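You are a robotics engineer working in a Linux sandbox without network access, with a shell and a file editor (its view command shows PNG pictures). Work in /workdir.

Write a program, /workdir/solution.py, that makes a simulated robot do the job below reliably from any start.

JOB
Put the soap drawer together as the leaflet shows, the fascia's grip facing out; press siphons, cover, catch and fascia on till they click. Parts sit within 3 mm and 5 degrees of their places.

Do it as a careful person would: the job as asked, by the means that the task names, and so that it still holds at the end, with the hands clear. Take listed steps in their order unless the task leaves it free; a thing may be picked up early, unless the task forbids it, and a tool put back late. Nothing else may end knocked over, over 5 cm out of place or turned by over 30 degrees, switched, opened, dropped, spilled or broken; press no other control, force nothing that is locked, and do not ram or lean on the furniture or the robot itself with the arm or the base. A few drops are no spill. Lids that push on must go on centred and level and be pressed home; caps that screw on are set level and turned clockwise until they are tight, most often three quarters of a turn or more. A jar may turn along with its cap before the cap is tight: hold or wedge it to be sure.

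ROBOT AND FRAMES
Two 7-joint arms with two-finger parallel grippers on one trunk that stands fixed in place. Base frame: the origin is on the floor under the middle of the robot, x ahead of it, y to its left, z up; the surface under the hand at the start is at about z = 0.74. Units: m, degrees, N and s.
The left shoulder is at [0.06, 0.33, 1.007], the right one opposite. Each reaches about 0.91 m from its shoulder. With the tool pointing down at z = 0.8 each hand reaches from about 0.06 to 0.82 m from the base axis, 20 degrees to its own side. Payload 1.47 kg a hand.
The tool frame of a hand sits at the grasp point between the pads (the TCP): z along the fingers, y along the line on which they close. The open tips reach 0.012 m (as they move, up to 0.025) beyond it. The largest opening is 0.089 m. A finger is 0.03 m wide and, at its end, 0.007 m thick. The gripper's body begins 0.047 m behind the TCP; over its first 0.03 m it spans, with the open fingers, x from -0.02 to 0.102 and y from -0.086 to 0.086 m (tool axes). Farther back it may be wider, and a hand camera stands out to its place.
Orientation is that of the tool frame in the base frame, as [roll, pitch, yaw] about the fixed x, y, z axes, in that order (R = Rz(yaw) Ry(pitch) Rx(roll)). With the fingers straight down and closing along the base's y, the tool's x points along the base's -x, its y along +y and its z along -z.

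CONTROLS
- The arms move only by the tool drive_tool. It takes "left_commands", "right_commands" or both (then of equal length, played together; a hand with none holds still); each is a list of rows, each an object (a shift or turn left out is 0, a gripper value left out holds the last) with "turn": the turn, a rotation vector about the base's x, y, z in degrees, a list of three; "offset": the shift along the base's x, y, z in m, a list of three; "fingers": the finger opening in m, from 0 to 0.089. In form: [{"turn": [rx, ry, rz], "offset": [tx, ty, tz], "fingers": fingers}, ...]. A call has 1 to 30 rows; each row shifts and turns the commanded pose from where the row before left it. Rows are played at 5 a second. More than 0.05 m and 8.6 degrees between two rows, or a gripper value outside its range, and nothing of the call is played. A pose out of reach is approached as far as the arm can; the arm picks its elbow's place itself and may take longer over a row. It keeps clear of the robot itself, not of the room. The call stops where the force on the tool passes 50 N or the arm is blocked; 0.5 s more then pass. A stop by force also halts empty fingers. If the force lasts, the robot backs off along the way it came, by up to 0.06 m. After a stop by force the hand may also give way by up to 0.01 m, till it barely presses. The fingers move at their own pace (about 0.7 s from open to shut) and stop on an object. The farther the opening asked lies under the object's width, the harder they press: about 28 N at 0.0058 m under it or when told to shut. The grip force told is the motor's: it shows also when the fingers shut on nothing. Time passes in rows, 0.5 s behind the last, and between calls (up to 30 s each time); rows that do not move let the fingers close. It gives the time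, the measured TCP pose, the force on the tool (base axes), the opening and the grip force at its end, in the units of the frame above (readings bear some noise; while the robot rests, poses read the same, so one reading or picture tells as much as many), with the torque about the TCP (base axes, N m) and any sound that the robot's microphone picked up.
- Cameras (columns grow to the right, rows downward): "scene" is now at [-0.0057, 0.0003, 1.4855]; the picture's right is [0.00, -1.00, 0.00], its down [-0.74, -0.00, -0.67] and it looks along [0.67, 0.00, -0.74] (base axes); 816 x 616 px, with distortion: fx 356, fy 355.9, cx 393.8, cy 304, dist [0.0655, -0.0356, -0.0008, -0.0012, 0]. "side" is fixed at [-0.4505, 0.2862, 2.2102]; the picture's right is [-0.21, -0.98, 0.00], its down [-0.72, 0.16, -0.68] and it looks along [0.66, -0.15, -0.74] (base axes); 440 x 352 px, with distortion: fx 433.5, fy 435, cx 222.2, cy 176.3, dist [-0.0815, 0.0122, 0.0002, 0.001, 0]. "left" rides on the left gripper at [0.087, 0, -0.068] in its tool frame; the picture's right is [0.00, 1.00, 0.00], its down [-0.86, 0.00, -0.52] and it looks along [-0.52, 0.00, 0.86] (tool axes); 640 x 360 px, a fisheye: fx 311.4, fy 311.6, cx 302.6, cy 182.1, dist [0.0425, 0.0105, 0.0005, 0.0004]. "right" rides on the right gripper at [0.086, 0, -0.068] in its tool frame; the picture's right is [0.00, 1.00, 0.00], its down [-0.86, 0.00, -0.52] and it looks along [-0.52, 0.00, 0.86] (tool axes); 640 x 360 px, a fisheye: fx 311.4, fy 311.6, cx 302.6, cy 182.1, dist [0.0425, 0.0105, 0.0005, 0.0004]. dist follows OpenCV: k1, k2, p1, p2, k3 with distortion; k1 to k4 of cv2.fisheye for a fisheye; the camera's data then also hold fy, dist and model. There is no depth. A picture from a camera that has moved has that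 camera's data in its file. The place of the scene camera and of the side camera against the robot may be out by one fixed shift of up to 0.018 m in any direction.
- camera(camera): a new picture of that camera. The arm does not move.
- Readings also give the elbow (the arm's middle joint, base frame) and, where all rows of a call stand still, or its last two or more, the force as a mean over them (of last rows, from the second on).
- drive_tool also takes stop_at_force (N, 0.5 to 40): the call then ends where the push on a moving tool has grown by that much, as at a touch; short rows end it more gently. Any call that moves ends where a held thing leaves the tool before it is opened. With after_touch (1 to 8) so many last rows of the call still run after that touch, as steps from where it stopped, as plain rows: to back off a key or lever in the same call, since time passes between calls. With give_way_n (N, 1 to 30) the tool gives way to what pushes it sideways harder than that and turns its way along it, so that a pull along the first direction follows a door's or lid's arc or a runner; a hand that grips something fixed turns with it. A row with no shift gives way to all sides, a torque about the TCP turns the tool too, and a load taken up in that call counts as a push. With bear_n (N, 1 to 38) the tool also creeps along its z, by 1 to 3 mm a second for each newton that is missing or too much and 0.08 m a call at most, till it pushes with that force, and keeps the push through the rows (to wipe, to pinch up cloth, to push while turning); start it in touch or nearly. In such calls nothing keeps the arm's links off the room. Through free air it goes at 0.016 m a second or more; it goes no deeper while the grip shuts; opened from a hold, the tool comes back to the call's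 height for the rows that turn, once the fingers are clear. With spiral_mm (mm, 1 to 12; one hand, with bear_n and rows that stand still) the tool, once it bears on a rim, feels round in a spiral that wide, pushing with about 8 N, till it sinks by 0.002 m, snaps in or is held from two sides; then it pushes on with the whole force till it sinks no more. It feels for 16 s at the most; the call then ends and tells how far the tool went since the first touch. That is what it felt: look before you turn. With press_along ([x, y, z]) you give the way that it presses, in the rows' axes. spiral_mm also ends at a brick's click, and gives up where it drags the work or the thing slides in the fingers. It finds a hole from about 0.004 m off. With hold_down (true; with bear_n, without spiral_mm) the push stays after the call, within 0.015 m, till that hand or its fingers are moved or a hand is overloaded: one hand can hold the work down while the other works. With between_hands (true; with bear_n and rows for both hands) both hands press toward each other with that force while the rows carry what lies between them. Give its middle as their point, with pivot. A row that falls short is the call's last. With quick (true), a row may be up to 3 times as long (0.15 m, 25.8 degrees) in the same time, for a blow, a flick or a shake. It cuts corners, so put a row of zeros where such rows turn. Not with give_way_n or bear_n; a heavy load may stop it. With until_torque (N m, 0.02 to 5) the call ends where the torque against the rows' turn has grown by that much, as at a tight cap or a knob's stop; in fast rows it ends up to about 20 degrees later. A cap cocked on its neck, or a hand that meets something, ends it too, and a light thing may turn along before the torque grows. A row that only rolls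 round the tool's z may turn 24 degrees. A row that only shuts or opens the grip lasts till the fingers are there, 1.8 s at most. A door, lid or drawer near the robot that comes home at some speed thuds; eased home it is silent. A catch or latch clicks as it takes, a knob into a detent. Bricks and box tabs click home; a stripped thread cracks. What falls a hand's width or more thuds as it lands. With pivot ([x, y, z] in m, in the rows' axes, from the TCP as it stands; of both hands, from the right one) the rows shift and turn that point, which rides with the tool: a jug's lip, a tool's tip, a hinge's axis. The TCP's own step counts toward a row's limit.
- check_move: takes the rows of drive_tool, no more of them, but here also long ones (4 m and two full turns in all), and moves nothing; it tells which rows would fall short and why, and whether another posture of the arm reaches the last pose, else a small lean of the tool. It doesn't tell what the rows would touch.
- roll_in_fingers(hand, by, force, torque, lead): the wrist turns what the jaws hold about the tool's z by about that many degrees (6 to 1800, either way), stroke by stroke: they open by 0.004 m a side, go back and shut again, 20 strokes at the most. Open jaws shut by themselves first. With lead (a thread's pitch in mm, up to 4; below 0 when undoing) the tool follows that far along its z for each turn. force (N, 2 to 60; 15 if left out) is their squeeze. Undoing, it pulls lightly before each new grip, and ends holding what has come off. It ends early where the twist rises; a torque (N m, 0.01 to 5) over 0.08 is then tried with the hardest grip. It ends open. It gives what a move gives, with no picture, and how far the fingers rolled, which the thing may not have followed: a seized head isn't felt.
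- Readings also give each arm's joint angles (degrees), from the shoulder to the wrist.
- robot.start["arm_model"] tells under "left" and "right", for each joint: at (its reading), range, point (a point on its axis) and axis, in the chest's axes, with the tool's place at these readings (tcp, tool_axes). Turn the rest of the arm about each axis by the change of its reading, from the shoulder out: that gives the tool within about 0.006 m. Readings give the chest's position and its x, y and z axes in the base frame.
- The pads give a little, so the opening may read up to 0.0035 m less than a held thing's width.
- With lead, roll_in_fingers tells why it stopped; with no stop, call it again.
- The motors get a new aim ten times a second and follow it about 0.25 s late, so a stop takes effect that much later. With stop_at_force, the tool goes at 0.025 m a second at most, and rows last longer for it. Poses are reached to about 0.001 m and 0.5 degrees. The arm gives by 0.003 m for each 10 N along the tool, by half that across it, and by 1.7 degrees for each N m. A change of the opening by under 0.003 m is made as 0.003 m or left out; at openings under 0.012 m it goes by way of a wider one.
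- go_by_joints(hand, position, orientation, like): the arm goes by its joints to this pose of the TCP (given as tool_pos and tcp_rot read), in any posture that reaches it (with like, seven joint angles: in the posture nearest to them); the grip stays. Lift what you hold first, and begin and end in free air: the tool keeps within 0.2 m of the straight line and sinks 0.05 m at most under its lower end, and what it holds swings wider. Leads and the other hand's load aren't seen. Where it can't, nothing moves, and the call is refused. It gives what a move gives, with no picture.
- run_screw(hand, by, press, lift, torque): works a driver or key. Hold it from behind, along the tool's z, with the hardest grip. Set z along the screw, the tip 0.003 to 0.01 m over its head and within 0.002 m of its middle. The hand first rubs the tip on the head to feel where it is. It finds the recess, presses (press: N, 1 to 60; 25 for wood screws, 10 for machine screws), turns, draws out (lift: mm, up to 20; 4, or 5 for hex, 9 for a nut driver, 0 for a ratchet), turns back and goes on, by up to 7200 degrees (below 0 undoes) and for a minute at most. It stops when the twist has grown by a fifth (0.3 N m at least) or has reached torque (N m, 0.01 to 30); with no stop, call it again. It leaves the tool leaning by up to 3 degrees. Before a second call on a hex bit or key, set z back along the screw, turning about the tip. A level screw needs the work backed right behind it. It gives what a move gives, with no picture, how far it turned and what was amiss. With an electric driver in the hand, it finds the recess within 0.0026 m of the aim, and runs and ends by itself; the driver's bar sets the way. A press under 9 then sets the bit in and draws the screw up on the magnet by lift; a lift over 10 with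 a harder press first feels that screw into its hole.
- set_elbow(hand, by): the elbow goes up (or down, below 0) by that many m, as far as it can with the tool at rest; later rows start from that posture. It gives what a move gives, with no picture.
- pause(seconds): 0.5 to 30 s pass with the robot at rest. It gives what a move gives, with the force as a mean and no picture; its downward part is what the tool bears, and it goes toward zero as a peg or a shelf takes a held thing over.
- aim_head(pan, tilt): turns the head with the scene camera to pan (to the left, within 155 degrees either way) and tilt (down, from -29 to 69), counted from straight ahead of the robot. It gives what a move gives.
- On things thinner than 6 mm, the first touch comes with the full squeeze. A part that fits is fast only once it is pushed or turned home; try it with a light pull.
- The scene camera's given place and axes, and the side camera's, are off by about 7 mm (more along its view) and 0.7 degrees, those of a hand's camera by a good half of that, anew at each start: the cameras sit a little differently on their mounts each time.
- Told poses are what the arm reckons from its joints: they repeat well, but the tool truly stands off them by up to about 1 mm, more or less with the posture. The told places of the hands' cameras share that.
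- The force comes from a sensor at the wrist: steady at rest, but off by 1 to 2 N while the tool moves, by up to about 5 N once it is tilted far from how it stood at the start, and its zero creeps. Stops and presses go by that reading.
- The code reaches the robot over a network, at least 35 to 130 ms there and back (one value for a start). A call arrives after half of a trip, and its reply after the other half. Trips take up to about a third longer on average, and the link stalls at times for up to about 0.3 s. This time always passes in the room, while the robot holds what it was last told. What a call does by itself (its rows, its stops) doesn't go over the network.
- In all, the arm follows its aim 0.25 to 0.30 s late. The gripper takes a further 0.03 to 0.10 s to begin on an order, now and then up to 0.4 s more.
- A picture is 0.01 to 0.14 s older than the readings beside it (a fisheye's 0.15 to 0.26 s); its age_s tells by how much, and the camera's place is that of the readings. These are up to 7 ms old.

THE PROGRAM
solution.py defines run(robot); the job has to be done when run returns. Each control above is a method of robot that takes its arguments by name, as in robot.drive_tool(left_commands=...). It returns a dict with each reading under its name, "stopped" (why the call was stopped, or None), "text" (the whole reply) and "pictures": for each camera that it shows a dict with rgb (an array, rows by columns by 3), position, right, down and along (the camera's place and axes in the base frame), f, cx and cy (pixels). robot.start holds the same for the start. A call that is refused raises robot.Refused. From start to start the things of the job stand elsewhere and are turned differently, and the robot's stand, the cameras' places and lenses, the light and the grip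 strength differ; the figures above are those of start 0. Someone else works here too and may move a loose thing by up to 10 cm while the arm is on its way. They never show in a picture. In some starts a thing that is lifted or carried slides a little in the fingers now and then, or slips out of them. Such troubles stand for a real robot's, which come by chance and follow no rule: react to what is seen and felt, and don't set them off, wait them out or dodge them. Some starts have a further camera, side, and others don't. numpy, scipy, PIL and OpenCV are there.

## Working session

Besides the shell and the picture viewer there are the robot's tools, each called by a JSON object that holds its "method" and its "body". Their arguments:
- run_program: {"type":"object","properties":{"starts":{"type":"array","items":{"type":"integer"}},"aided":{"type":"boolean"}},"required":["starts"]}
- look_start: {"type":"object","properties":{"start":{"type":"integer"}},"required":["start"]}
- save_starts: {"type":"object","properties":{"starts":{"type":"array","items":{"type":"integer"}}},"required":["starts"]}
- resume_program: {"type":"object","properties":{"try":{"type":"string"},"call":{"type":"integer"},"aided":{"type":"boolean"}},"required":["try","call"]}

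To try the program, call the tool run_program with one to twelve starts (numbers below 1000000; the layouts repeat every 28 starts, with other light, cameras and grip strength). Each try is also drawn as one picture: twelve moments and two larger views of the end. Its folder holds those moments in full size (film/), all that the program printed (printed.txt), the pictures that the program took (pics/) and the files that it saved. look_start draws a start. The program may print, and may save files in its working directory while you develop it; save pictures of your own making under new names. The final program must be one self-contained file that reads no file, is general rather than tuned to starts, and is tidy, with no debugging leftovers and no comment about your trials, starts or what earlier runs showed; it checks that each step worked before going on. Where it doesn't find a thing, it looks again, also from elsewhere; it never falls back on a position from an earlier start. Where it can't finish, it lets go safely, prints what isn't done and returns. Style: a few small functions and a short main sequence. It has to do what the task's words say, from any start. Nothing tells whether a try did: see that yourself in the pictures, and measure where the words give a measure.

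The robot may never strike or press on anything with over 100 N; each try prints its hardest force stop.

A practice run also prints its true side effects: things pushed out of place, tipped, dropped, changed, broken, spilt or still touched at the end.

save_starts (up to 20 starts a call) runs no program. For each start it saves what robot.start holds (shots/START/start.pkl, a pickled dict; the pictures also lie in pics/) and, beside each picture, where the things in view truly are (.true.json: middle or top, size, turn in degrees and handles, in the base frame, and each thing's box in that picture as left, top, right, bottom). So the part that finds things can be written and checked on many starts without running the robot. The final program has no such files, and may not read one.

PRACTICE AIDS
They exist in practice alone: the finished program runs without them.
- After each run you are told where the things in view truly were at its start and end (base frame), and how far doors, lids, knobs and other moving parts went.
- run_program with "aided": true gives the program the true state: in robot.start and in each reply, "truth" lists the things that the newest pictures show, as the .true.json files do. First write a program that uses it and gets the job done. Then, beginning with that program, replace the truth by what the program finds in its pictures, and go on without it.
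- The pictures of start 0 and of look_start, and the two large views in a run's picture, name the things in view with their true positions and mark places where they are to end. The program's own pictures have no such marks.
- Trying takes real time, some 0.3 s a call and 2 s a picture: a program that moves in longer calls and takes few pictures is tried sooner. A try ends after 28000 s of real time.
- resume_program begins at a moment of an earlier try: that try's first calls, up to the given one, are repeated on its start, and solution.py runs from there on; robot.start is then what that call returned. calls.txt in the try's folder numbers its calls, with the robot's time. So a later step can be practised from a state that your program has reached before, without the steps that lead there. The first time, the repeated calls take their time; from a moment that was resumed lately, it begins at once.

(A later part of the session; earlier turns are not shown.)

```bash
cd /workdir; cut -c1-200 runs/010_start11/log.txt
```

```text
[ 28|c20|p3]   see leaflet s0.59 e0.0 up1 (889.5 -161.2) y-92 sure 
[ 28|c20|p3]   see shell s0.50 e0.0 up1 | s0.38 e0.0 up1 (510.6 -43.8) y2 sure true(513 -57 26 y2 t0)
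[ 28|c20|p3]   see block s0.87 e0.0 up1 (556.3 145.6) y105 sure 
[ 28|c20|p3]   see block s0.87 e0.0 up1 (556.3 145.6) y105 sure 
[ 28|c20|p3]   see gate s0.69 e0.0 up1 (535.5 138.8) y104 sure true(530 142 38 y-75 t0)
[ 28|c20|p3]   see block s0.87 e0.0 up1 (556.3 145.6) y105 sure 
[ 28|c20|p3]   see divider s0.76 e0.0 up1 (576.8 153.7) y106 sure true(573 154 38 y-75 t0)
[ 28|c20|p3]   see cover s0.63 e0.0 up1 (706.8 -84.5) y73 sure true(708 -86 13 y-107 t0)
[ 28|c20|p3]   see fascia s0.91 e0.9 up0 (817.5 182.4) y50 sure true(813 186 11 y50 t87)
[ 28|c20|p3]   see green siphon s0.72 e0.9 up0 (647.7 -443.5) y-13 sure true(650 -447 12 y-104 t90)
[ 28|c20|p3]   see blue siphon s0.73 e0.8 up0 (596.9 298.3) y152 sure true(592 302 10 y61 t90)
[ 28|c20|p3]   see catch s0.64 e0.2 up0 | s0.64 e0.0 up0 | s0.60 e0.0 up0 | s0.60 e0.0 up0 | s0.54 e0.0 up1 | s0.53 e0.0 up1 | s0.52 e0.0 up0 | s0.51 e0.0 up0 | s0.51 e0.0 up0 (528.7 -320.0) y-27  tru
[ 48|c24|p4]   see shell s0.80 e0.0 up1 (511.3 -44.6) y2 sure true(513 -57 26 y2 t0)
[ 54|c28|p5]   see shell s0.82 e0.0 up1 (510.4 -43.1) y2 sure true(513 -57 26 y2 t0)
[ 60|c32|p6]   see shell s0.84 e0.0 up1 (512.0 -43.7) y2 sure true(513 -57 26 y2 t0)
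[ 64|c36|p7]   see shell s0.83 e0.0 up1 (511.8 -42.7) y2 sure true(513 -57 26 y2 t0)
[ 64|c36|p7] mount right True 4 (0.1 -0.2 -1.8 | -0.0 0.1 0.1) table 739.99 (511.3 -43.5 0.0 | -0.0 0.0 1.8) sup 0.90
[ 75|c42|p8]   see shell s0.89 e0.0 up1 (516.1 -48.5) y2 sure true(513 -57 26 y2 t0)
[ 80|c46|p9]   see shell s0.90 e0.0 up1 (513.1 -41.7) y2 sure true(513 -57 26 y2 t0)
[ 85|c50|p10]   see shell s0.90 e0.0 up1 (508.6 -45.3) y2 sure true(513 -57 26 y2 t0)
[ 96|c55|p11]   see shell s0.91 e0.0 up1 (512.3 -49.7) y2 sure true(513 -57 26 y2 t0)
[ 96|c55|p11] mount left True 4 (3.1 0.2 0.4 | -0.3 0.1 0.0) table 740.00 (512.7 -45.7 0.0 | -0.0 0.0 1.7) sup 0.92
[ 96|c55|p11]   see block s0.86 e0.0 up1 (552.4 148.1) y105 sure true(551 148 9 y15 t0)
[ 96|c55|p11]   see block s0.86 e0.0 up1 (552.4 148.1) y105 sure true(551 148 9 y15 t0)
[ 96|c55|p11]   see gate s0.69 e0.0 up1 (531.6 141.0) y104 sure true(530 142 38 y-75 t0)
[ 96|c55|p11]   see block s0.87 e0.0 up1 (552.4 148.1) y105 sure true(551 148 9 y15 t0)
[ 96|c55|p11]   see divider s0.75 e0.0 up1 (573.1 156.0) y106 sure true(573 154 38 y-75 t0)
[ 96|c55|p11]   see cover s0.73 e0.0 up1 (708.1 -84.3) y73 sure true(708 -86 13 y-107 t0)
[ 96|c55|p11]   see fascia s0.87 e0.9 up0 (813.4 184.7) y50 sure true(813 186 11 y50 t87)
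[ 96|c55|p11]   see green siphon s0.75 e0.9 up0 (649.0 -444.3) y-14 sure true(650 -447 12 y-104 t90)
[ 96|c55|p11]   see blue siphon s0.76 e0.8 up0 (593.2 300.9) y151 sure true(592 302 10 y61 t90)
[ 96|c55|p11]   see catch s0.65 e0.3 up0 | s0.65 e0.0 up0 | s0.59 e0.0 up0 | s0.59 e0.0 up0 | s0.56 e0.0 up1 | s0.55 e0.0 up1 | s0.54 e0.0 up0 (529.5 -320.0) y-27  true(530 -322 9 y156 t90)
[122|c61|p12]   see green siphon s0.71 e0.8 up0 (649.9 -445.2) y-15 sure true(650 -447 12 y-104 t90)
[122|c61|p12] MOVE green siphon r c2.3 lean 28>62 w24 g0.7 at(560,-450)
[136|c65|p13]   see green siphon s0.70 e0.0 up0 (650.5 -446.4) y-14 sure true(650 -447 12 y-104 t90)
[142|c70|p14]   hold green siphon w24.0 s0.75 d [-0.5  0.3 -0. ] [0.  1.9 0.1] true(651 -447 12 y146 t90)
[152|c76|p15]   hold green siphon w24.0 s0.83 d [ 0.4 -0.5 -0.1] [ 0.  -1.   0.1] true(559 -451 55 y-90 t3)
[163|c84|p16]   see green siphon s0.84 e0.0 up1 (560.0 -448.9) y179 sure true(560 -450 18 y-89 t0)
[163|c84|p16] INSERT green siphon r c0.3 lean 0>0 w24 g0.0 at(517,-4)
[166|c88|p17]   see green siphon s0.85 e0.0 up1 (560.0 -448.7) y-178 sure true(560 -450 18 y-89 t0)
[172|c93|p18]   hold green siphon w23.0 s0.80 d [-0.9 -0.3  1.7] [ 0.1 -1.3 -0. ] true(560 -450 19 y-89 t0)
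[180|c98|p19]   hold green siphon w23.0 s0.65 d [0.2 0.1 0.2] [-0.   0.2 -0. ] true(517 -5 80 y14 t2)
[180|c98|p19]   refit s0.84 [-1.5  1.9  0.1] [ 0.2 -0.1  0.1]
[181|c99|p19] SEAT green siphon goal (515.7 -1.8 55.1 | -179.8 -1.1 178.2) at (515.5 -1.5 109.7 | 179.9 -1.1 178.3)
[187|c100|p19]     right drive_tool stopped: stopped in row 24 (right hand): the force on the tool changed by as much as was asked; the commanded pose now  
[187|c100|p19] SEAT touched [-0.  -0.   1.3] [-0.1 -0.2  1.1]
[190|c103|p20]     right drive_tool stopped: stopped in row 9 (right hand): the force on the tool changed by as much as was asked; the commanded pose now l 
[190|c103|p20] SEAT pressed [1.  1.2 1. ] [0.5 0.2 0.3]
[193|c104|p20]     right drive_tool stopped: stopped in row 9 (right hand): the force on the tool changed by as much as was asked; the commanded pose now l 
[193|c104|p20] SEAT pressed [0.9 1.2 1. ] [ 0.3 -0.3  1.1]
[195|c105|p20]     right drive_tool stopped: stopped in row 9 (right hand): the force on the tool changed by as much as was asked; the commanded pose now l 
[195|c105|p20] SEAT pressed [0.2 0.9 0.8] [1.1 0.1 0.7]
[200|c111|p22] DONE green siphon true(516 -2 28 y15 t0) true(512 -56 26 y2 t0)
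[211|c117|p23]   see blue siphon s0.66 e0.9 up0 (591.9 301.7) y150 sure true(592 302 10 y61 t90)
[211|c117|p23] MOVE blue siphon l c2.4 lean 28>62 w20 g0.7 at(560,300)
[225|c121|p24]   see blue siphon s0.61 e0.0 up0 (592.8 302.1) y150 sure true(592 302 10 y61 t90)
[231|c126|p25]   hold blue siphon w19.8 s0.61 d [-0.4  0.1  0.3] [-0.   0.9 -0. ] true(593 301 10 y134 t90)
[240|c131|p26]   hold blue siphon w19.8 s0.74 d [-0.  -0.1 -0.4] [0.1 0.2 0.3] true(560 300 53 y90 t1)
[250|c139|p27]   see blue siphon s0.65 e0.0 up1 (559.7 298.4) y150 sure true(560 299 18 y90 t0)
[250|c139|p27] INSERT blue siphon l c0.2 lean 0>0 w20 g0.0 at(519,-96)
[254|c143|p28]   see blue siphon s0.66 e0.0 up1 (560.1 298.5) y1 sure true(560 299 18 y90 t0)
[260|c148|p29]   hold blue siphon w19.8 s0.73 d [ 0.2 -0.1  0.8] [ 0.  -2.8 -0. ] true(561 299 19 y90 t0)
[268|c153|p30]   hold blue siphon w19.8 s0.69 d [-1.5  0.   1. ] [0.  1.6 0. ] true(520 -96 80 y30 t3)
[268|c153|p30]   refit s0.85 [ 1.1 -0.1  0.2] [-0.2 -0.1  0.1]
[269|c154|p30] SEAT blue siphon goal (519.3 -95.6 55.1 | -180.0 -1.0 178.0) at (518.4 -95.2 109.0 | 179.9 -1.3 177.9)
[274|c155|p30]     left drive_tool stopped: stopped in row 23 (left hand): the force on the tool changed by as much as was asked; the commanded pose now l 
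[274|c155|p30] SEAT touched [-0.6 -0.3  1.2] [ 0.  -0.1  0.3]
[278|c158|p31]     left drive_tool stopped: stopped in row 10 (left hand): the force on the tool changed by as much as was asked; the commanded pose now l 
[278|c158|p31] SEAT pressed [ 0.4 -0.4  1.1] [ 0.4 -0.7  0.2]
[280|c159|p31]     left drive_tool stopped: stopped in row 10 (left hand): the force on the tool changed by as much as was asked; the commanded pose now l 
[280|c159|p31] SEAT pressed [ 0.4 -0.5  1.1] [0.2 0.  0.7]
[283|c160|p31]     left drive_tool stopped: stopped in row 10 (left hand): the force on the tool changed by as much as was asked; the commanded pose now l 
[283|c160|p31] SEAT pressed [ 0.5 -0.5  1.1] [0.1 0.  0.6]
[287|c166|p33] DONE blue siphon true(519 -96 28 y31 t0) true(512 -56 26 y2 t0)
[291|c170|p34]   see block s0.88 e0.0 up1 (551.5 147.7) y105 sure true(551 148 9 y15 t0)
[291|c170|p34]   see divider s0.85 e0.0 up1 (572.0 153.1) y104 sure true(573 154 38 y-75 t0)
[291|c170|p34] INSERT divider l c0.6 lean 0>0 w28 g0.0 at(571,-52)
[296|c174|p35]   see block s0.82 e0.0 up1 (551.6 147.9) y105 sure true(551 148 9 y15 t0)
[296|c174|p35]   see divider s0.83 e0.0 up1 (572.4 153.3) y105 sure true(573 154 38 y-75 t0)
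[303|c179|p36]   hold divider w28.2 s0.77 d [ 0.7 -0.4  1.1] [ 0.1 -1.3  0.1] true(573 153 38 y-75 t0)
[310|c184|p37]   hold divider w28.2 s0.51 d [0.2 0.  0.5] [ 0.1 -0.  -0.1] true(570 -52 95 y2 t2)
[310|c184|p37]   refit s0.90 [-0.9 -0.3 -0.3] [ 0.   0.2 -0.3]
[311|c185|p37] SEAT divider goal (569.5 -50.7 82.2 | 178.7 -0.1 88.3) at (569.7 -50.7 139.1 | 178.4 -0.2 88.3)
[316|c186|p37] SEAT touched [0.7 0.  0.4] [-0.5 -0.3  4.4]
[321|c192|p39] DONE divider true(570 -53 38 y2 t0) true(512 -56 26 y2 t0)
[325|c196|p40]   see block s0.90 e0.0 up1 (551.7 147.1) y105 sure true(551 148 9 y15 t0)
[325|c196|p40]   see gate s0.64 e0.0 up1 (530.8 141.4) y105 sure true(530 142 38 y-75 t0)
[325|c196|p40] INSERT gate l c0.4 lean 0>0 w28 g0.0 at(459,-16)
[330|c200|p41]   see block s0.80 e0.0 up1 (552.2 147.8) y105 sure true(551 148 9 y15 t0)
[330|c200|p41]   see gate s0.58 e0.0 up1 (531.4 142.2) y105 sure true(530 142 38 y-75 t0)
[336|c205|p42]   hold gate w28.2 s0.44 d [-0.   0.3 -0.7] [ 0.  -4.8 -0.1] true(530 141 38 y-75 t0)
[344|c210|p43]   hold gate w28.2 s0.80 d [-0.1 -0.7  0.8] [0.3 2.5 0.1] true(459 -15 92 y-178 t5)
[344|c210|p43]   refit s0.87 [-0.3 -0.6  0.6] [ 0.1  0.2 -0.1]
[345|c211|p43] SEAT gate goal (458.4 -14.9 81.6 | 177.8 -0.4 88.5) at (459.3 -14.4 138.2 | 177.9 -0.4 88.2)
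[350|c212|p43]     left drive_tool stopped: stopped in row 24 (left hand): the force on the tool changed by as much as was asked; the commanded pose now l 
[350|c212|p43] SEAT touched [ 0.3 -0.   1. ] [ 0.2 -0.3  0.6]
[355|c218|p45] DONE gate true(458 -16 38 y-178 t0) true(512 -55 26 y2 t0)
[359|c222|p46]   see cover s0.70 e0.0 up1 (708.4 -86.1) y73 sure true(708 -86 13 y-107 t0)
[359|c222|p46] INSERT cover r c0.9 lean 0>0 w12 g0.0 at(519,-98)
[371|c228|p47]   see cover s0.71 e0.0 up1 (706.5 -83.7) y73 sure true(708 -86 13 y-107 t0)
[378|c233|p48]   hold cover w12.2 s0.83 d [-1.1 -0.2 -0.2] [ 0.  -0.5  0.1] true(708 -85 13 y-107 t0)
[385|c238|p49]   hold cover w12.2 s0.80 d [ 1.2 -0.4 -0.1] [ 0.  -0.1 -0. ] true(519 -97 74 y1 t1)
[385|c238|p49]   refit s0.90 [-0.4 -0.1 -0.2] [-0.1 -0.2  0.1]
[386|c239|p49] SEAT cover goal (519.0 -98.7 81.9 | -179.4 -0.0 -91.7) at (519.4 -98.5 98.5 | -179.2 -0.1 -91.8)
[388|c240|p49]     right drive_tool stopped: stopped in row 8 (right hand): the force on the tool changed by as much as was asked; the commanded pose now l 
[388|c240|p49] SEAT touched [0.  0.1 2.7] [-0.2  0.1  1.1]
[391|c243|p50]     right drive_tool stopped: stopped in row 9 (right hand): the force on the tool changed by as much as was asked; the commanded pose now l ['heard: snap']
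[391|c243|p50] SEAT pressed [-0.3  0.2  1.4] [-0.7 -0.2 -0.7]
[394|c244|p50]     right drive_tool stopped: stopped in row 9 (right hand): the force on the tool changed by as much as was asked; the commanded pose now l 
[394|c244|p50] SEAT pressed [0.1 0.1 1.2] [ 0.   0.2 -0.2]
[396|c245|p50]     right drive_tool stopped: stopped in row 8 (right hand): the force on the tool changed by as much as was asked; the commanded pose now l 
[396|c245|p50] SEAT pressed [-0.3 -0.2  1.2] [0.5 0.4 0.1]
[401|c251|p52] DONE cover true(519 -98 57 y2 t0) true(512 -57 26 y2 t0)
[404|c255|p53]   see catch s0.70 e0.0 up0 | s0.63 e0.0 up1 | s0.71 e-0.2 up0 | s0.53 e0.0 up0 | s0.53 e0.0 up0 | s0.40 e0.3 up0 (529.2 -320.5) y155  true(530 -322 9 y156 t90)
[412|c259|p54]   see catch s0.67 e0.8 up0 (528.9 -321.4) y155 sure true(530 -322 9 y156 t90)
[412|c259|p54] MOVE catch r c2.6 lean 28>62 w24 g0.7 at(530,-420)
[425|c264|p55]   see catch s0.76 e0.0 up0 (529.4 -318.8) y155 sure true(530 -322 9 y156 t90)
[433|c269|p56]   hold catch w24.0 s0.75 d [-0.1  0.   0.3] [ 0.   1.  -0.1] true(529 -321 9 y156 t90)
[443|c275|p57]   hold catch w24.0 s0.54 d [-0.8  0.  -0.5] [-0.   0.4  0. ] true(530 -421 48 y-29 t0)
[453|c283|p58]   see catch s0.52 e0.0 up1 (529.7 -420.5) y-30 sure true(530 -421 13 y-30 t0)
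[453|c283|p58] INSERT catch r c0.4 lean 0>0 w24 g0.0 at(514,50)
[457|c287|p59]   see catch s0.66 e0.0 up1 (529.5 -420.7) y-31 sure true(530 -421 13 y-30 t0)
[463|c292|p60]   hold catch w24.0 s0.73 d [-0.1  0.2  1.6] [-0.  -0.3  0.1] true(529 -421 13 y-30 t0)
[472|c297|p61]   hold catch w24.0 s0.61 d [ 0.4  0.  -0.6] [-0.   0.2  0. ] true(514 49 76 y2 t1)
[472|c297|p61]   refit s0.90 [-1.1  1.  -0.4] [-0.   0.2 -0.1]
[473|c298|p61] SEAT catch goal (513.5 51.6 79.4 | 179.9 -0.2 88.3) at (513.9 51.7 101.8 | -179.9 -0.2 88.6)
[476|c299|p61]     right drive_tool stopped: stopped in row 11 (right hand): the force on the tool changed by as much as was asked; the commanded pose now  
[476|c299|p61] SEAT touched [ 0.7 -0.1  1. ] [-0.1  0.1  1. ]
[479|c302|p62]     right drive_tool stopped: stopped in row 9 (right hand): the force on the tool changed by as much as was asked; the commanded pose now l 
[479|c302|p62] SEAT pressed [0.8 0.4 1. ] [-0.2 -0.3  0.8]
[482|c303|p62]     right drive_tool stopped: stopped in row 9 (right hand): the force on the tool changed by as much as was asked; the commanded pose now l 
[482|c303|p62] SEAT pressed [0.8 0.3 1.1] [-0.1 -0.3  1.1]
[484|c304|p62]     right drive_tool stopped: stopped in row 9 (right hand): the force on the tool changed by as much as was asked; the commanded pose now l 
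[484|c304|p62] SEAT pressed [0.9 0.3 1. ] [-0.2 -0.6  1.1]
[489|c310|p64] DONE catch true(514 50 52 y2 t0) true(512 -57 26 y2 t0)
[502|c316|p65]   see fascia s0.95 e0.9 up0 (812.8 186.4) y50 sure true(813 186 11 y50 t87)
[502|c316|p65] HAND l c2.8 lean 15>38 w72 g1.6 at(540,-80) / r c1.7 lean 0>0 w22 g0.0 at(560,-330)
[509|c320|p66]   see fascia s0.93 e0.0 up0 (814.0 186.4) y50 sure true(813 186 11 y50 t87)
[517|c325|p67]   hold fascia w72.3 s0.91 d [-0.1  0.3  0.4] [ 0.1 -0.3 -0.5] true(813 186 11 y51 t87)
[525|c330|p68]   hold fascia w72.3 s0.87 d [ 0.2 -0.4  0.1] [0.1 0.1 0.1] true(555 -105 209 y31 t55)
[530|c334|p69]   refit s0.84 [0.7 0.5 0.5] [-0.9 -0.3  0.2]
[534|c336|p69] !! Failed: the fingers missed the fascia
[534|c336|p69] FAILED the fingers missed the fascia
[534|c336|p69] CRASH Traceback (most recent call last):
  File "solution.py", line 1410, in run
    advance(bench, name)
    ~~~~~~~^^^^^^^^^^^^^
  File "solution.py", line 1378, in advance
    return hand_over(bench, *pair)
  File "solution.py", line 1442, in g
    r=f(*a,**k)
  File "solution.py", line 1306, in hand_over
    close_on(taker, down.grasp)
    ~~~~~~~~^^^^^^^^^^^^^^^^^^^
  File "solution.py", line 1233, in close_on
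    raise Failed(f"the fingers missed the {grasp.name}")
<run_path>.Failed: the fingers missed the fascia

During handling of the above exception, another exception occurred:

Traceback (most recent call last):
  File "solution.py", line 1483, in run
    try: _run(robot)
         ~~~~^^^^^^^
  File "solution.py", line 1413, in run
    recover(bench)
    ~~~~~~~^^^^^^^
  File "solution.py", line 1391, in recover
    raise SystemExit
SystemExit

[534|c336|p69] END real 1414 cpu 74
```

```bash
cd /workdir; awk '/^#(100|103|243|335|336) /{p=1;print;next} /^#/{p=0} p' runs/010_start11/replies.txt | grep -v "joint\|elbow\|chest\|head" | cut -c1-420; echo; grep -n "Failed\|CRASH\|cannot\|heard\|mount\|DONE\|MOVE\|DRAG\|END" runs/010_start3/log.txt runs/010_start17/log.txt | cut -d: -f3- | cut -c1-170
```

```text
#100 right drive_tool {'right_commands': 24, 'stop_at_force': 6}
clock: 186.8
left_tool_pos: [0.3303, 0.5602, 0.99]
left_tcp_rot: [179.9, -0.1, 0.2]
left_wrist_force: [0.0, 0.0, -0.1]
left_ft_torque: [-0.01, 0.0, 0.0]
left_width: 0.089
left_grip_force: 0.1
right_tool_pos: [0.5157, -0.0018, 0.7964]
right_tcp_rot: [179.7, -1.2, -177.8]
right_wrist_force: [-0.1, -0.2, 1.1]
right_ft_torque: [0.03, -0.05, 0.01]
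right_width: 0.023
right_grip_force: 27.8
stopped in row 24 (right hand): the force on the tool changed by as much as was asked; the commanded pose now lies on the row's line, as far along as the tool got
#103 right drive_tool {'right_commands': 12, 'stop_at_force': 12}
clock: 190.3
left_tool_pos: [0.3303, 0.5603, 0.99]
left_tcp_rot: [179.9, -0.1, 0.2]
left_wrist_force: [-0.1, 0.1, -0.2]
left_ft_torque: [-0.02, -0.01, 0.0]
left_width: 0.089
left_grip_force: 0.1
right_tool_pos: [0.5167, -0.0006, 0.7961]
right_tcp_rot: [179.5, -0.5, -177.8]
right_wrist_force: [0.5, 0.2, 0.3]
right_ft_torque: [-0.01, -0.04, 0.01]
right_width: 0.023
right_grip_force: 27.7
stopped in row 9 (right hand): the force on the tool changed by as much as was asked; the commanded pose now lies on the row's line, as far along as the tool got
#243 right drive_tool {'right_commands': 12, 'stop_at_force': 12}
clock: 391.3
left_tool_pos: [0.3306, 0.5604, 0.9903]
left_tcp_rot: [-180.0, -0.2, 0.2]
left_wrist_force: [0.1, 0.3, -0.1]
left_ft_torque: [-0.03, 0.03, -0.01]
left_width: 0.0883
left_grip_force: 0.1
right_tool_pos: [0.5187, -0.0985, 0.8233]
right_tcp_rot: [180.0, -0.2, 91.7]
right_wrist_force: [-0.7, -0.2, -0.7]
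right_ft_torque: [-0.2, -0.01, 0.03]
right_width: 0.0122
right_grip_force: 27.7
heard: snap
stopped in row 9 (right hand): the force on the tool changed by as much as was asked; the commanded pose now lies on the row's line, as far along as the tool got
#335 right drive_tool {'right_commands': 11, 'stop_at_force': 8}
clock: 532.7
left_tool_pos: [0.4906, -0.1338, 0.9604]
left_tcp_rot: [144.2, -12.6, 38.7]
left_wrist_force: [-0.4, 0.3, -0.6]
left_ft_torque: [-0.04, 0.08, 0.01]
left_width: 0.0723
left_grip_force: 27.5
right_tool_pos: [0.5867, -0.1279, 0.9765]
right_tcp_rot: [-125.6, 0.4, 30.4]
right_wrist_force: [-0.1, -0.2, -0.2]
right_ft_torque: [0.05, 0.03, 0.0]
right_width: 0.0445
right_grip_force: 0.0
#336 right drive_tool {'right_commands': 1}
clock: 534.1
left_tool_pos: [0.4903, -0.1337, 0.9612]
left_tcp_rot: [144.0, -12.7, 38.9]
left_wrist_force: [-2.1, 1.8, 0.8]
left_mean force: [-1.26, 0.92, 0.07]
left_ft_torque: [-0.06, -0.03, 0.08]
left_width: 0.0723
left_grip_force: 26.9
right_tool_pos: [0.5869, -0.128, 0.976]
right_tcp_rot: [-125.7, 0.3, 30.4]
right_wrist_force: [1.4, -1.5, 0.0]
right_mean force: [0.63, -0.73, -0.21]
right_ft_torque: [0.04, -0.08, 0.1]
right_width: 0.0253
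right_grip_force: 27.8

[ 69|c37|p7] mount right True 4 (-2.6 -2.3 6.0 | -0.4 -0.1 0.0) table 740.04 (504.8 73.6 0.0 | -0.0 0.0 66.1) sup 0.91
[103|c56|p11] mount left True 4 (4.2 -4.9 3.1 | -0.2 0.2 0.0) table 740.04 (505.8 72.4 0.0 | -0.0 0.0 65.2) sup 0.86
[124|c62|p12] MOVE green siphon r c2.5 lean 28>62 w24 g0.7 at(410,-120)
[211|c114|p22] DONE green siphon true(470 96 28 y-12 t0) true(517 68 26 y66 t0)
[217|c118|p23] MOVE blue siphon l c2.4 lean 28>62 w20 g0.7 at(560,420)
[307|c176|p35] DONE blue siphon true(556 57 28 y13 t0) true(517 68 26 y66 t0)
[345|c206|p42] DONE divider true(540 121 38 y-115 t0) true(517 67 26 y65 t0)
[376|c235|p49] DONE gate true(459 38 38 y-115 t0) true(518 67 26 y65 t0)
[402|c253|p52] !! Failed: the right hand did not arrive: stopped in row 14 (right hand): the held thing left the tool; the commanded pose is now the measured one
[402|c253|p52] CRASH Traceback (most recent call last):
    raise Failed(f"the {self.side} hand did not arrive: {stopped or 'it fell short'}")
<run_path>.Failed: the right hand did not arrive: stopped in row 14 (right hand): the held thing left the tool; the commanded pose is now the measured one
[402|c253|p52] END real 1097 cpu 63
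[ 61|c36|p7] mount right True 4 (3.4 -0.8 1.9 | 0.0 0.1 -0.2) table 740.13 (599.3 19.5 0.0 | -0.0 0.0 64.6) sup 0.90
[ 90|c55|p11] mount left True 4 (0.9 3.7 4.3 | -0.4 0.4 0.2) table 740.00 (597.5 20.2 0.0 | -0.0 0.0 64.1) sup 0.89
[ 90|c55|p11] MOVE shell l c0.7 lean 0>0 w3 g0.0 at(480,60)
[145|c83|p15] MOVE green siphon r c2.9 lean 45>45 w24 g1.1 at(410,-120)
[214|c127|p23]     left drive_tool stopped: stopped in row 8 (left hand): the force on the tool changed by as much as was asked; the commanded pose now li ['heard: snap']
[221|c134|p25] DONE green siphon true(444 81 27 y-40 t0) true(490 52 26 y64 t0)
[227|c138|p26] MOVE blue siphon l c1.4 lean 0>0 w20 g0.0 at(380,-72)
[254|c160|p30] MOVE blue siphon l c1.8 lean 28>62 w20 g0.7 at(380,-90)
[324|c209|p40] DONE blue siphon true(528 40 28 y-157 t0) true(490 52 26 y64 t0)
[352|c235|p46] DONE divider true(472 125 7 y-115 t88) true(490 52 26 y64 t0)
[383|c264|p53] DONE gate true(429 23 38 y-116 t0) true(490 52 26 y64 t0)
[420|c290|p58]     right drive_tool stopped: stopped in row 9 (right hand): the force on the tool changed by as much as was asked; the commanded pose now l ['heard: snap'
[428|c297|p60] DONE cover true(530 40 57 y-116 t0) true(490 52 26 y64 t0)
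[435|c301|p61] MOVE catch r c3.6 lean 28>62 w24 g0.7 at(410,-120)
[516|c342|p68] MOVE catch r c0.7 lean 0>0 w24 g0.0 at(397,-120)
[531|c348|p69] !! Failed: the catch is not where it was
[565|c368|p73] MOVE catch r c0.9 lean 0>0 w24 g0.0 at(404,-109)
[575|c372|p74] !! Failed: the catch is not where it was
[597|c383|p76] MOVE catch l c2.2 lean 28>62 w24 g0.7 at(410,-120)
[597|c384|p76]     cannot follow left (401.5 -159.2 80.1 | -153.1 8.0 105.3) [ 159.3  -99.3  -82.6  122.8 -108.7   87.8  167.6]
[597|c385|p76]     cannot follow left (401.5 -159.2 80.1 | -153.1 8.0 105.3) [ 159.3  -99.3  -82.6  122.8 -108.7   87.8  167.6]
[597|c386|p76]     cannot follow left (401.5 -159.2 80.1 | -153.1 8.0 105.3) [ 159.3  -99.3  -82.6  122.8 -108.7   87.8  167.6]
[597|c387|p76]     cannot follow left (401.5 -159.2 80.1 | -153.1 8.0 105.3) [ 159.3  -99.3  -82.6  122.8 -108.7   87.8  167.6]
[597|c388|p76]     cannot follow left (401.5 -159.2 80.1 | -153.1 8.0 105.3) [ 159.3  -99.3  -82.6  122.8 -108.7   87.8  167.6]
[597|c389|p76]     cannot follow left (401.5 -159.2 80.1 | -153.1 8.0 105.3) [ 159.3  -99.3  -82.6  122.8 -108.7   87.8  167.6]
[621|c398|p77] !! Failed: the fingers missed the catch
[654|c419|p81] MOVE catch r c0.9 lean 0>0 w24 g0.0 at(421,-114)
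[663|c423|p82] !! Failed: the catch is not where it was
[753|c479|p93] DONE catch true(397 104 52 y-116 t0) true(491 52 26 y64 t0)
[758|c483|p94] DRAG fascia left (852.5 316.1 48.7 | 177.3 24.9 -83.5) [-109.4   11.3]
[773|c487|p94] !! Failed: the fascia was not felt
[775|c489|p94] !! Failed: the left hand did not arrive: it fell short
[775|c489|p94] CRASH Traceback (most recent call last):
    raise Failed(f"the {name} was not felt")
<run_path>.Failed: the fascia was not felt
    raise Failed(f"the {self.side} hand did not arrive: {stopped or 'it fell short'}")
<run_path>.Failed: the left hand did not arrive: it fell short
[775|c489|p94] END real 1964 cpu 118
```

```bash
cd /workdir; awk '/INSERT divider/{p=1} /INSERT gate/{p=0} /DONE cover/{p=1} /DRAG/{p=0} p' runs/010_start17/log.txt | grep -v "cannot\|stopped in row.*force on the tool\|see block\|SEAT pressed\|see leaflet\|see shell" | cut -c1-190; tail -22 runs/010_start3/log.txt | head -8 | cut -c1-190
```

```text
[327|c213|p41] INSERT divider l c0.6 lean 0>0 w28 g0.0 at(513,106)
[333|c217|p42]   see divider s0.85 e0.0 up1 (586.7 276.6) y91 sure true(587 276 38 y-89 t0)
[340|c222|p43]   hold divider w28.1 s0.68 d [ 0.4 -0.2 -4.9] [ 0.  -9.3  0.1] true(587 276 38 y-89 t0)
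[345|c227|p44]   hold divider w28.1 s0.29 d [0. 0. 0.] [0. 0. 0.] true(512 106 89 y-116 t9)
[345|c227|p44]   refit s0.90 [-0.8 -0.3  0.2] [ 0.2  0.1 -0.1]
[346|c228|p44] SEAT divider goal (506.2 108.5 75.8 | 176.1 8.2 26.3) at (506.4 108.2 132.3 | 176.2 7.9 26.7)
[348|c229|p44] SEAT touched [ 0.5 -0.7 53.4] [ 0.2 -0.1 -0.6]
[352|c235|p46] DONE divider true(472 125 7 y-115 t88) true(490 52 26 y64 t0)
[356|c239|p47]   see gate s0.54 e0.0 up1 | s0.30 e0.0 up1 (542.7 276.0) y90 sure true(543 276 38 y-89 t0)
[428|c297|p60] DONE cover true(530 40 57 y-116 t0) true(490 52 26 y64 t0)
[435|c301|p61]   see catch s0.61 e0.9 up0 (643.1 -182.8) y53 sure true(643 -183 9 y52 t90)
[435|c301|p61] MOVE catch r c3.6 lean 28>62 w24 g0.7 at(410,-120)
[446|c305|p62]   see catch s0.70 e0.0 up0 | s0.47 e0.9 up0 (644.5 -183.7) y53  true(643 -183 9 y52 t90)
[452|c310|p63]   hold catch w23.9 s0.74 d [ 0.4 -0.   0.7] [ 0.   0.8 -0.1] true(643 -183 9 y53 t90)
[462|c316|p64]   hold catch w23.9 s0.54 d [-1.3  0.  -0.9] [ 0.   0.7 -0. ] true(411 -120 47 y-120 t1)
[482|c326|p65]   see catch s0.54 e0.0 up0 | s0.49 e0.0 up1 | s0.45 e0.0 up0 | s0.45 e0.0 up0 | s0.41 e0.0 up0 | s0.41 e0.0 up0 | s0.40 e0.0 up1 | s0.37 e0.0 up0 | s0.54 e-0.5 up0 | s0.43 e-0
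[488|c330|p66]   see catch s0.58 e0.0 up1 | s0.45 e0.0 up1 | s0.44 e0.0 up0 | s0.44 e0.0 up0 | s0.43 e0.0 up0 | s0.41 e0.0 up0 | s0.43 e-0.1 up0 | s0.44 e-0.2 up0 (408.9 -118.8) y62  true(41
[502|c336|p67]   see catch s0.31 e0.9 up0 | s0.62 e0.0 up1 (408.4 -118.6) y51  true(410 -120 13 y-120 t0)
[516|c342|p68]   see catch s0.26 e0.9 up0 | s0.58 e0.0 up1 | s0.29 e0.5 up0 (409.0 -118.7) y49  true(410 -120 13 y-120 t0)
[516|c342|p68] MOVE catch r c0.7 lean 0>0 w24 g0.0 at(397,-120)
[531|c348|p69]   see catch s0.59 e0.0 up0 | s0.56 e0.0 up1 | s0.59 e-0.1 up0 | s0.50 e0.0 up0 | s0.50 e0.0 up0 | s0.44 e0.0 up1 | s0.43 e0.0 up0 (404.1 -113.9) y62  true(410 -120 13 y-120 t0
[531|c348|p69] !! Failed: the catch is not where it was
[531|c348|p69] FAILED the catch is not where it was
[534|c352|p70]   see catch s0.61 e0.0 up0 | s0.60 e0.0 up1 | s0.46 e0.0 up0 | s0.45 e0.0 up0 | s0.35 e0.2 up0 | s0.44 e0.0 up0 | s0.44 e0.0 up0 | s0.61 e-0.4 up0 (407.8 -118.0) y58  true(410
[545|c358|p71]   see catch s0.45 e0.0 up1 | s0.42 e0.0 up1 | s0.42 e0.0 up0 | s0.40 e0.0 up0 | s0.36 e0.1 up0 | s0.35 e0.0 up0 | s0.35 e0.0 up0 (409.0 -119.2) y172  true(410 -120 13 y-120 t0
[560|c364|p72]   see catch s0.33 e0.9 up0 | s0.34 e0.8 up0 (410.3 -119.1) y-21  true(410 -120 13 y-120 t0)
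[565|c368|p73]   see catch s0.39 e0.8 up0 | s0.32 e0.6 up0 (413.5 -121.8) y-120  true(410 -120 13 y-120 t0)
[565|c368|p73] MOVE catch r c0.9 lean 0>0 w24 g0.0 at(404,-109)
[575|c372|p74]   see catch s0.63 e0.0 up0 | s0.62 e0.0 up1 | s0.38 e0.4 up0 | s0.58 e0.0 up0 | s0.58 e0.0 up0 | s0.45 e0.0 up0 | s0.45 e0.0 up0 | s0.63 e-0.4 up0 | s0.40 e0.0 up1 | s0.39 e0.
[575|c372|p74] !! Failed: the catch is not where it was
[575|c372|p74] FAILED the catch is not where it was
[586|c378|p75]   see catch s0.62 e0.0 up0 | s0.62 e0.0 up0 | s0.56 e0.0 up0 | s0.55 e0.0 up1 | s0.50 e0.0 up1 | s0.49 e0.0 up0 | s0.49 e0.0 up0 | s0.48 e-0.1 up-1 | s0.43 e0.0 up0 (409.0 -11
[597|c383|p76]   see catch s0.39 e0.9 up0 (413.7 -120.0) y-17 sure true(410 -120 13 y-120 t0)
[597|c383|p76] MOVE catch l c2.2 lean 28>62 w24 g0.7 at(410,-120)
[615|c395|p77]   see catch s0.48 e0.0 up0 | s0.71 e0.1 up-1 | s0.61 e0.0 up0 | s0.58 e0.0 up1 (409.5 -117.1) y-12  true(410 -120 13 y-120 t0)
[621|c398|p77] !! Failed: the fingers missed the catch
[621|c398|p77] FAILED the fingers missed the catch
[626|c404|p78]   see catch s0.51 e0.0 up1 | s0.50 e0.0 up0 | s0.50 e0.0 up0 | s0.48 e0.0 up1 | s0.46 e0.0 up0 | s0.46 e0.0 up0 | s0.46 e0.0 up0 | s0.45 e0.0 up0 | s0.52 e-0.2 up0 (408.5 -116
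[634|c408|p79]   see catch s0.60 e0.0 up1 | s0.61 e-0.4 up0 | s0.39 e0.0 up1 | s0.36 e0.0 up0 (408.6 -115.6) y79  true(410 -116 13 y-101 t0)
[650|c415|p80]   see catch s0.33 e0.8 up0 | s0.34 e0.6 up0 | s0.52 e0.0 up1 (412.7 -116.8) y-99  true(410 -116 13 y-101 t0)
[654|c419|p81]   see catch s0.35 e0.8 up0 | s0.24 e0.8 up0 | s0.32 e0.5 up0 (412.7 -116.8) y-100  true(410 -116 13 y-101 t0)
[654|c419|p81] MOVE catch r c0.9 lean 0>0 w24 g0.0 at(421,-114)
[663|c423|p82]   see catch s0.58 e0.0 up0 | s0.58 e0.0 up0 | s0.57 e0.0 up1 | s0.56 e0.0 up0 | s0.37 e0.3 up0 | s0.49 e0.0 up0 | s0.49 e0.0 up0 | s0.36 e0.0 up1 | s0.36 e0.0 up0 (409.0 -117.
[663|c423|p82] !! Failed: the catch is not where it was
[663|c423|p82] FAILED the catch is not where it was
[674|c429|p83]   see catch s0.66 e0.0 up0 | s0.61 e0.0 up1 | s0.61 e-0.3 up-1 | s0.41 e0.0 up0 (409.0 -116.4) y79  true(410 -116 13 y-101 t0)
[687|c435|p84]   see catch s0.29 e0.9 up0 | s0.56 e0.0 up0 | s0.50 e0.0 up1 (408.2 -112.1) y5  true(410 -116 13 y-101 t0)
[699|c441|p85]   see catch s0.51 e0.0 up1 | s0.39 e0.0 up0 | s0.48 e-0.2 up0 | s0.31 e0.1 up0 | s0.33 e0.0 up0 | s0.31 e0.0 up0 | s0.34 e-0.1 up0 | s0.27 e0.0 up1 (409.9 -116.3) y85  true(41
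[711|c447|p86]   see catch s0.48 e0.0 up1 | s0.44 e-0.2 up0 | s0.26 e0.0 up1 | s0.35 e-0.2 up0 (410.1 -116.5) y84  true(410 -116 13 y-101 t0)
[711|c447|p86] INSERT catch l c0.6 lean 0>0 w24 g0.0 at(397,103)
[723|c453|p87]   see catch s0.69 e0.0 up1 | s0.63 e0.0 up0 | s0.27 e0.7 up0 | s0.61 e0.0 up0 | s0.61 e0.0 up0 (409.1 -116.0) y79  true(410 -116 13 y-101 t0)
[729|c458|p88]   hold catch w23.9 s0.69 d [ 0.8 -0.2  0. ] [-0.   1.4  0. ] true(410 -116 13 y-101 t0)
[735|c463|p89]   hold catch w23.9 s0.58 d [-0.1  0.   0.7] [-0. -3.  0.] true(396 103 73 y-116 t2)
[735|c463|p89]   refit s0.87 [-1.1  0.7 -0.2] [ 0.2 -0.1 -0.6]
[737|c466|p90]   hold catch w23.9 s0.65 d [ 0.3  0.1 -0.9] [ 0.  -1.2 -0. ] true(396 104 74 y-116 t1)
[737|c466|p90]   refit s0.87 [ 0.1 -0.2  0. ] [ 0.1 -0.  -0. ]
[738|c467|p90] SEAT catch goal (394.0 105.6 78.8 | 179.0 2.3 26.2) at (393.8 106.4 102.6 | 179.0 2.6 25.9)
[741|c468|p90] SEAT touched [ 0.5 -0.3  2.4] [0.  0.  0.8]
[753|c479|p93] DONE catch true(397 104 52 y-116 t0) true(491 52 26 y64 t0)
[758|c483|p94]   see fascia s0.93 e0.9 up0 (906.6 242.7) y106 sure true(908 242 11 y106 t87)
    ~~~~~~^^^^^^^^^^^^^^^^^^^^^^^^^^^^^^^^^^^^^^^^^^^^^^^^^^^^^^^^^^^^^^^^^^^^^^^
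  File "solution.py", line 793, in travel
    return arm.move(*way, pace=25 if arm.held else 45, opening=opening)
           ~~~~~~~~^^^^^^^^^^^^^^^^^^^^^^^^^^^^^^^^^^^^^^^^^^^^^^^^^^^^
  File "solution.py", line 649, in move
    raise Failed(f"the {self.side} hand did not arrive: {stopped or 'it fell short'}")
<run_path>.Failed: the right hand did not arrive: stopped in row 14 (right hand): the held thing left the tool; the commanded pose is now the measured one
```

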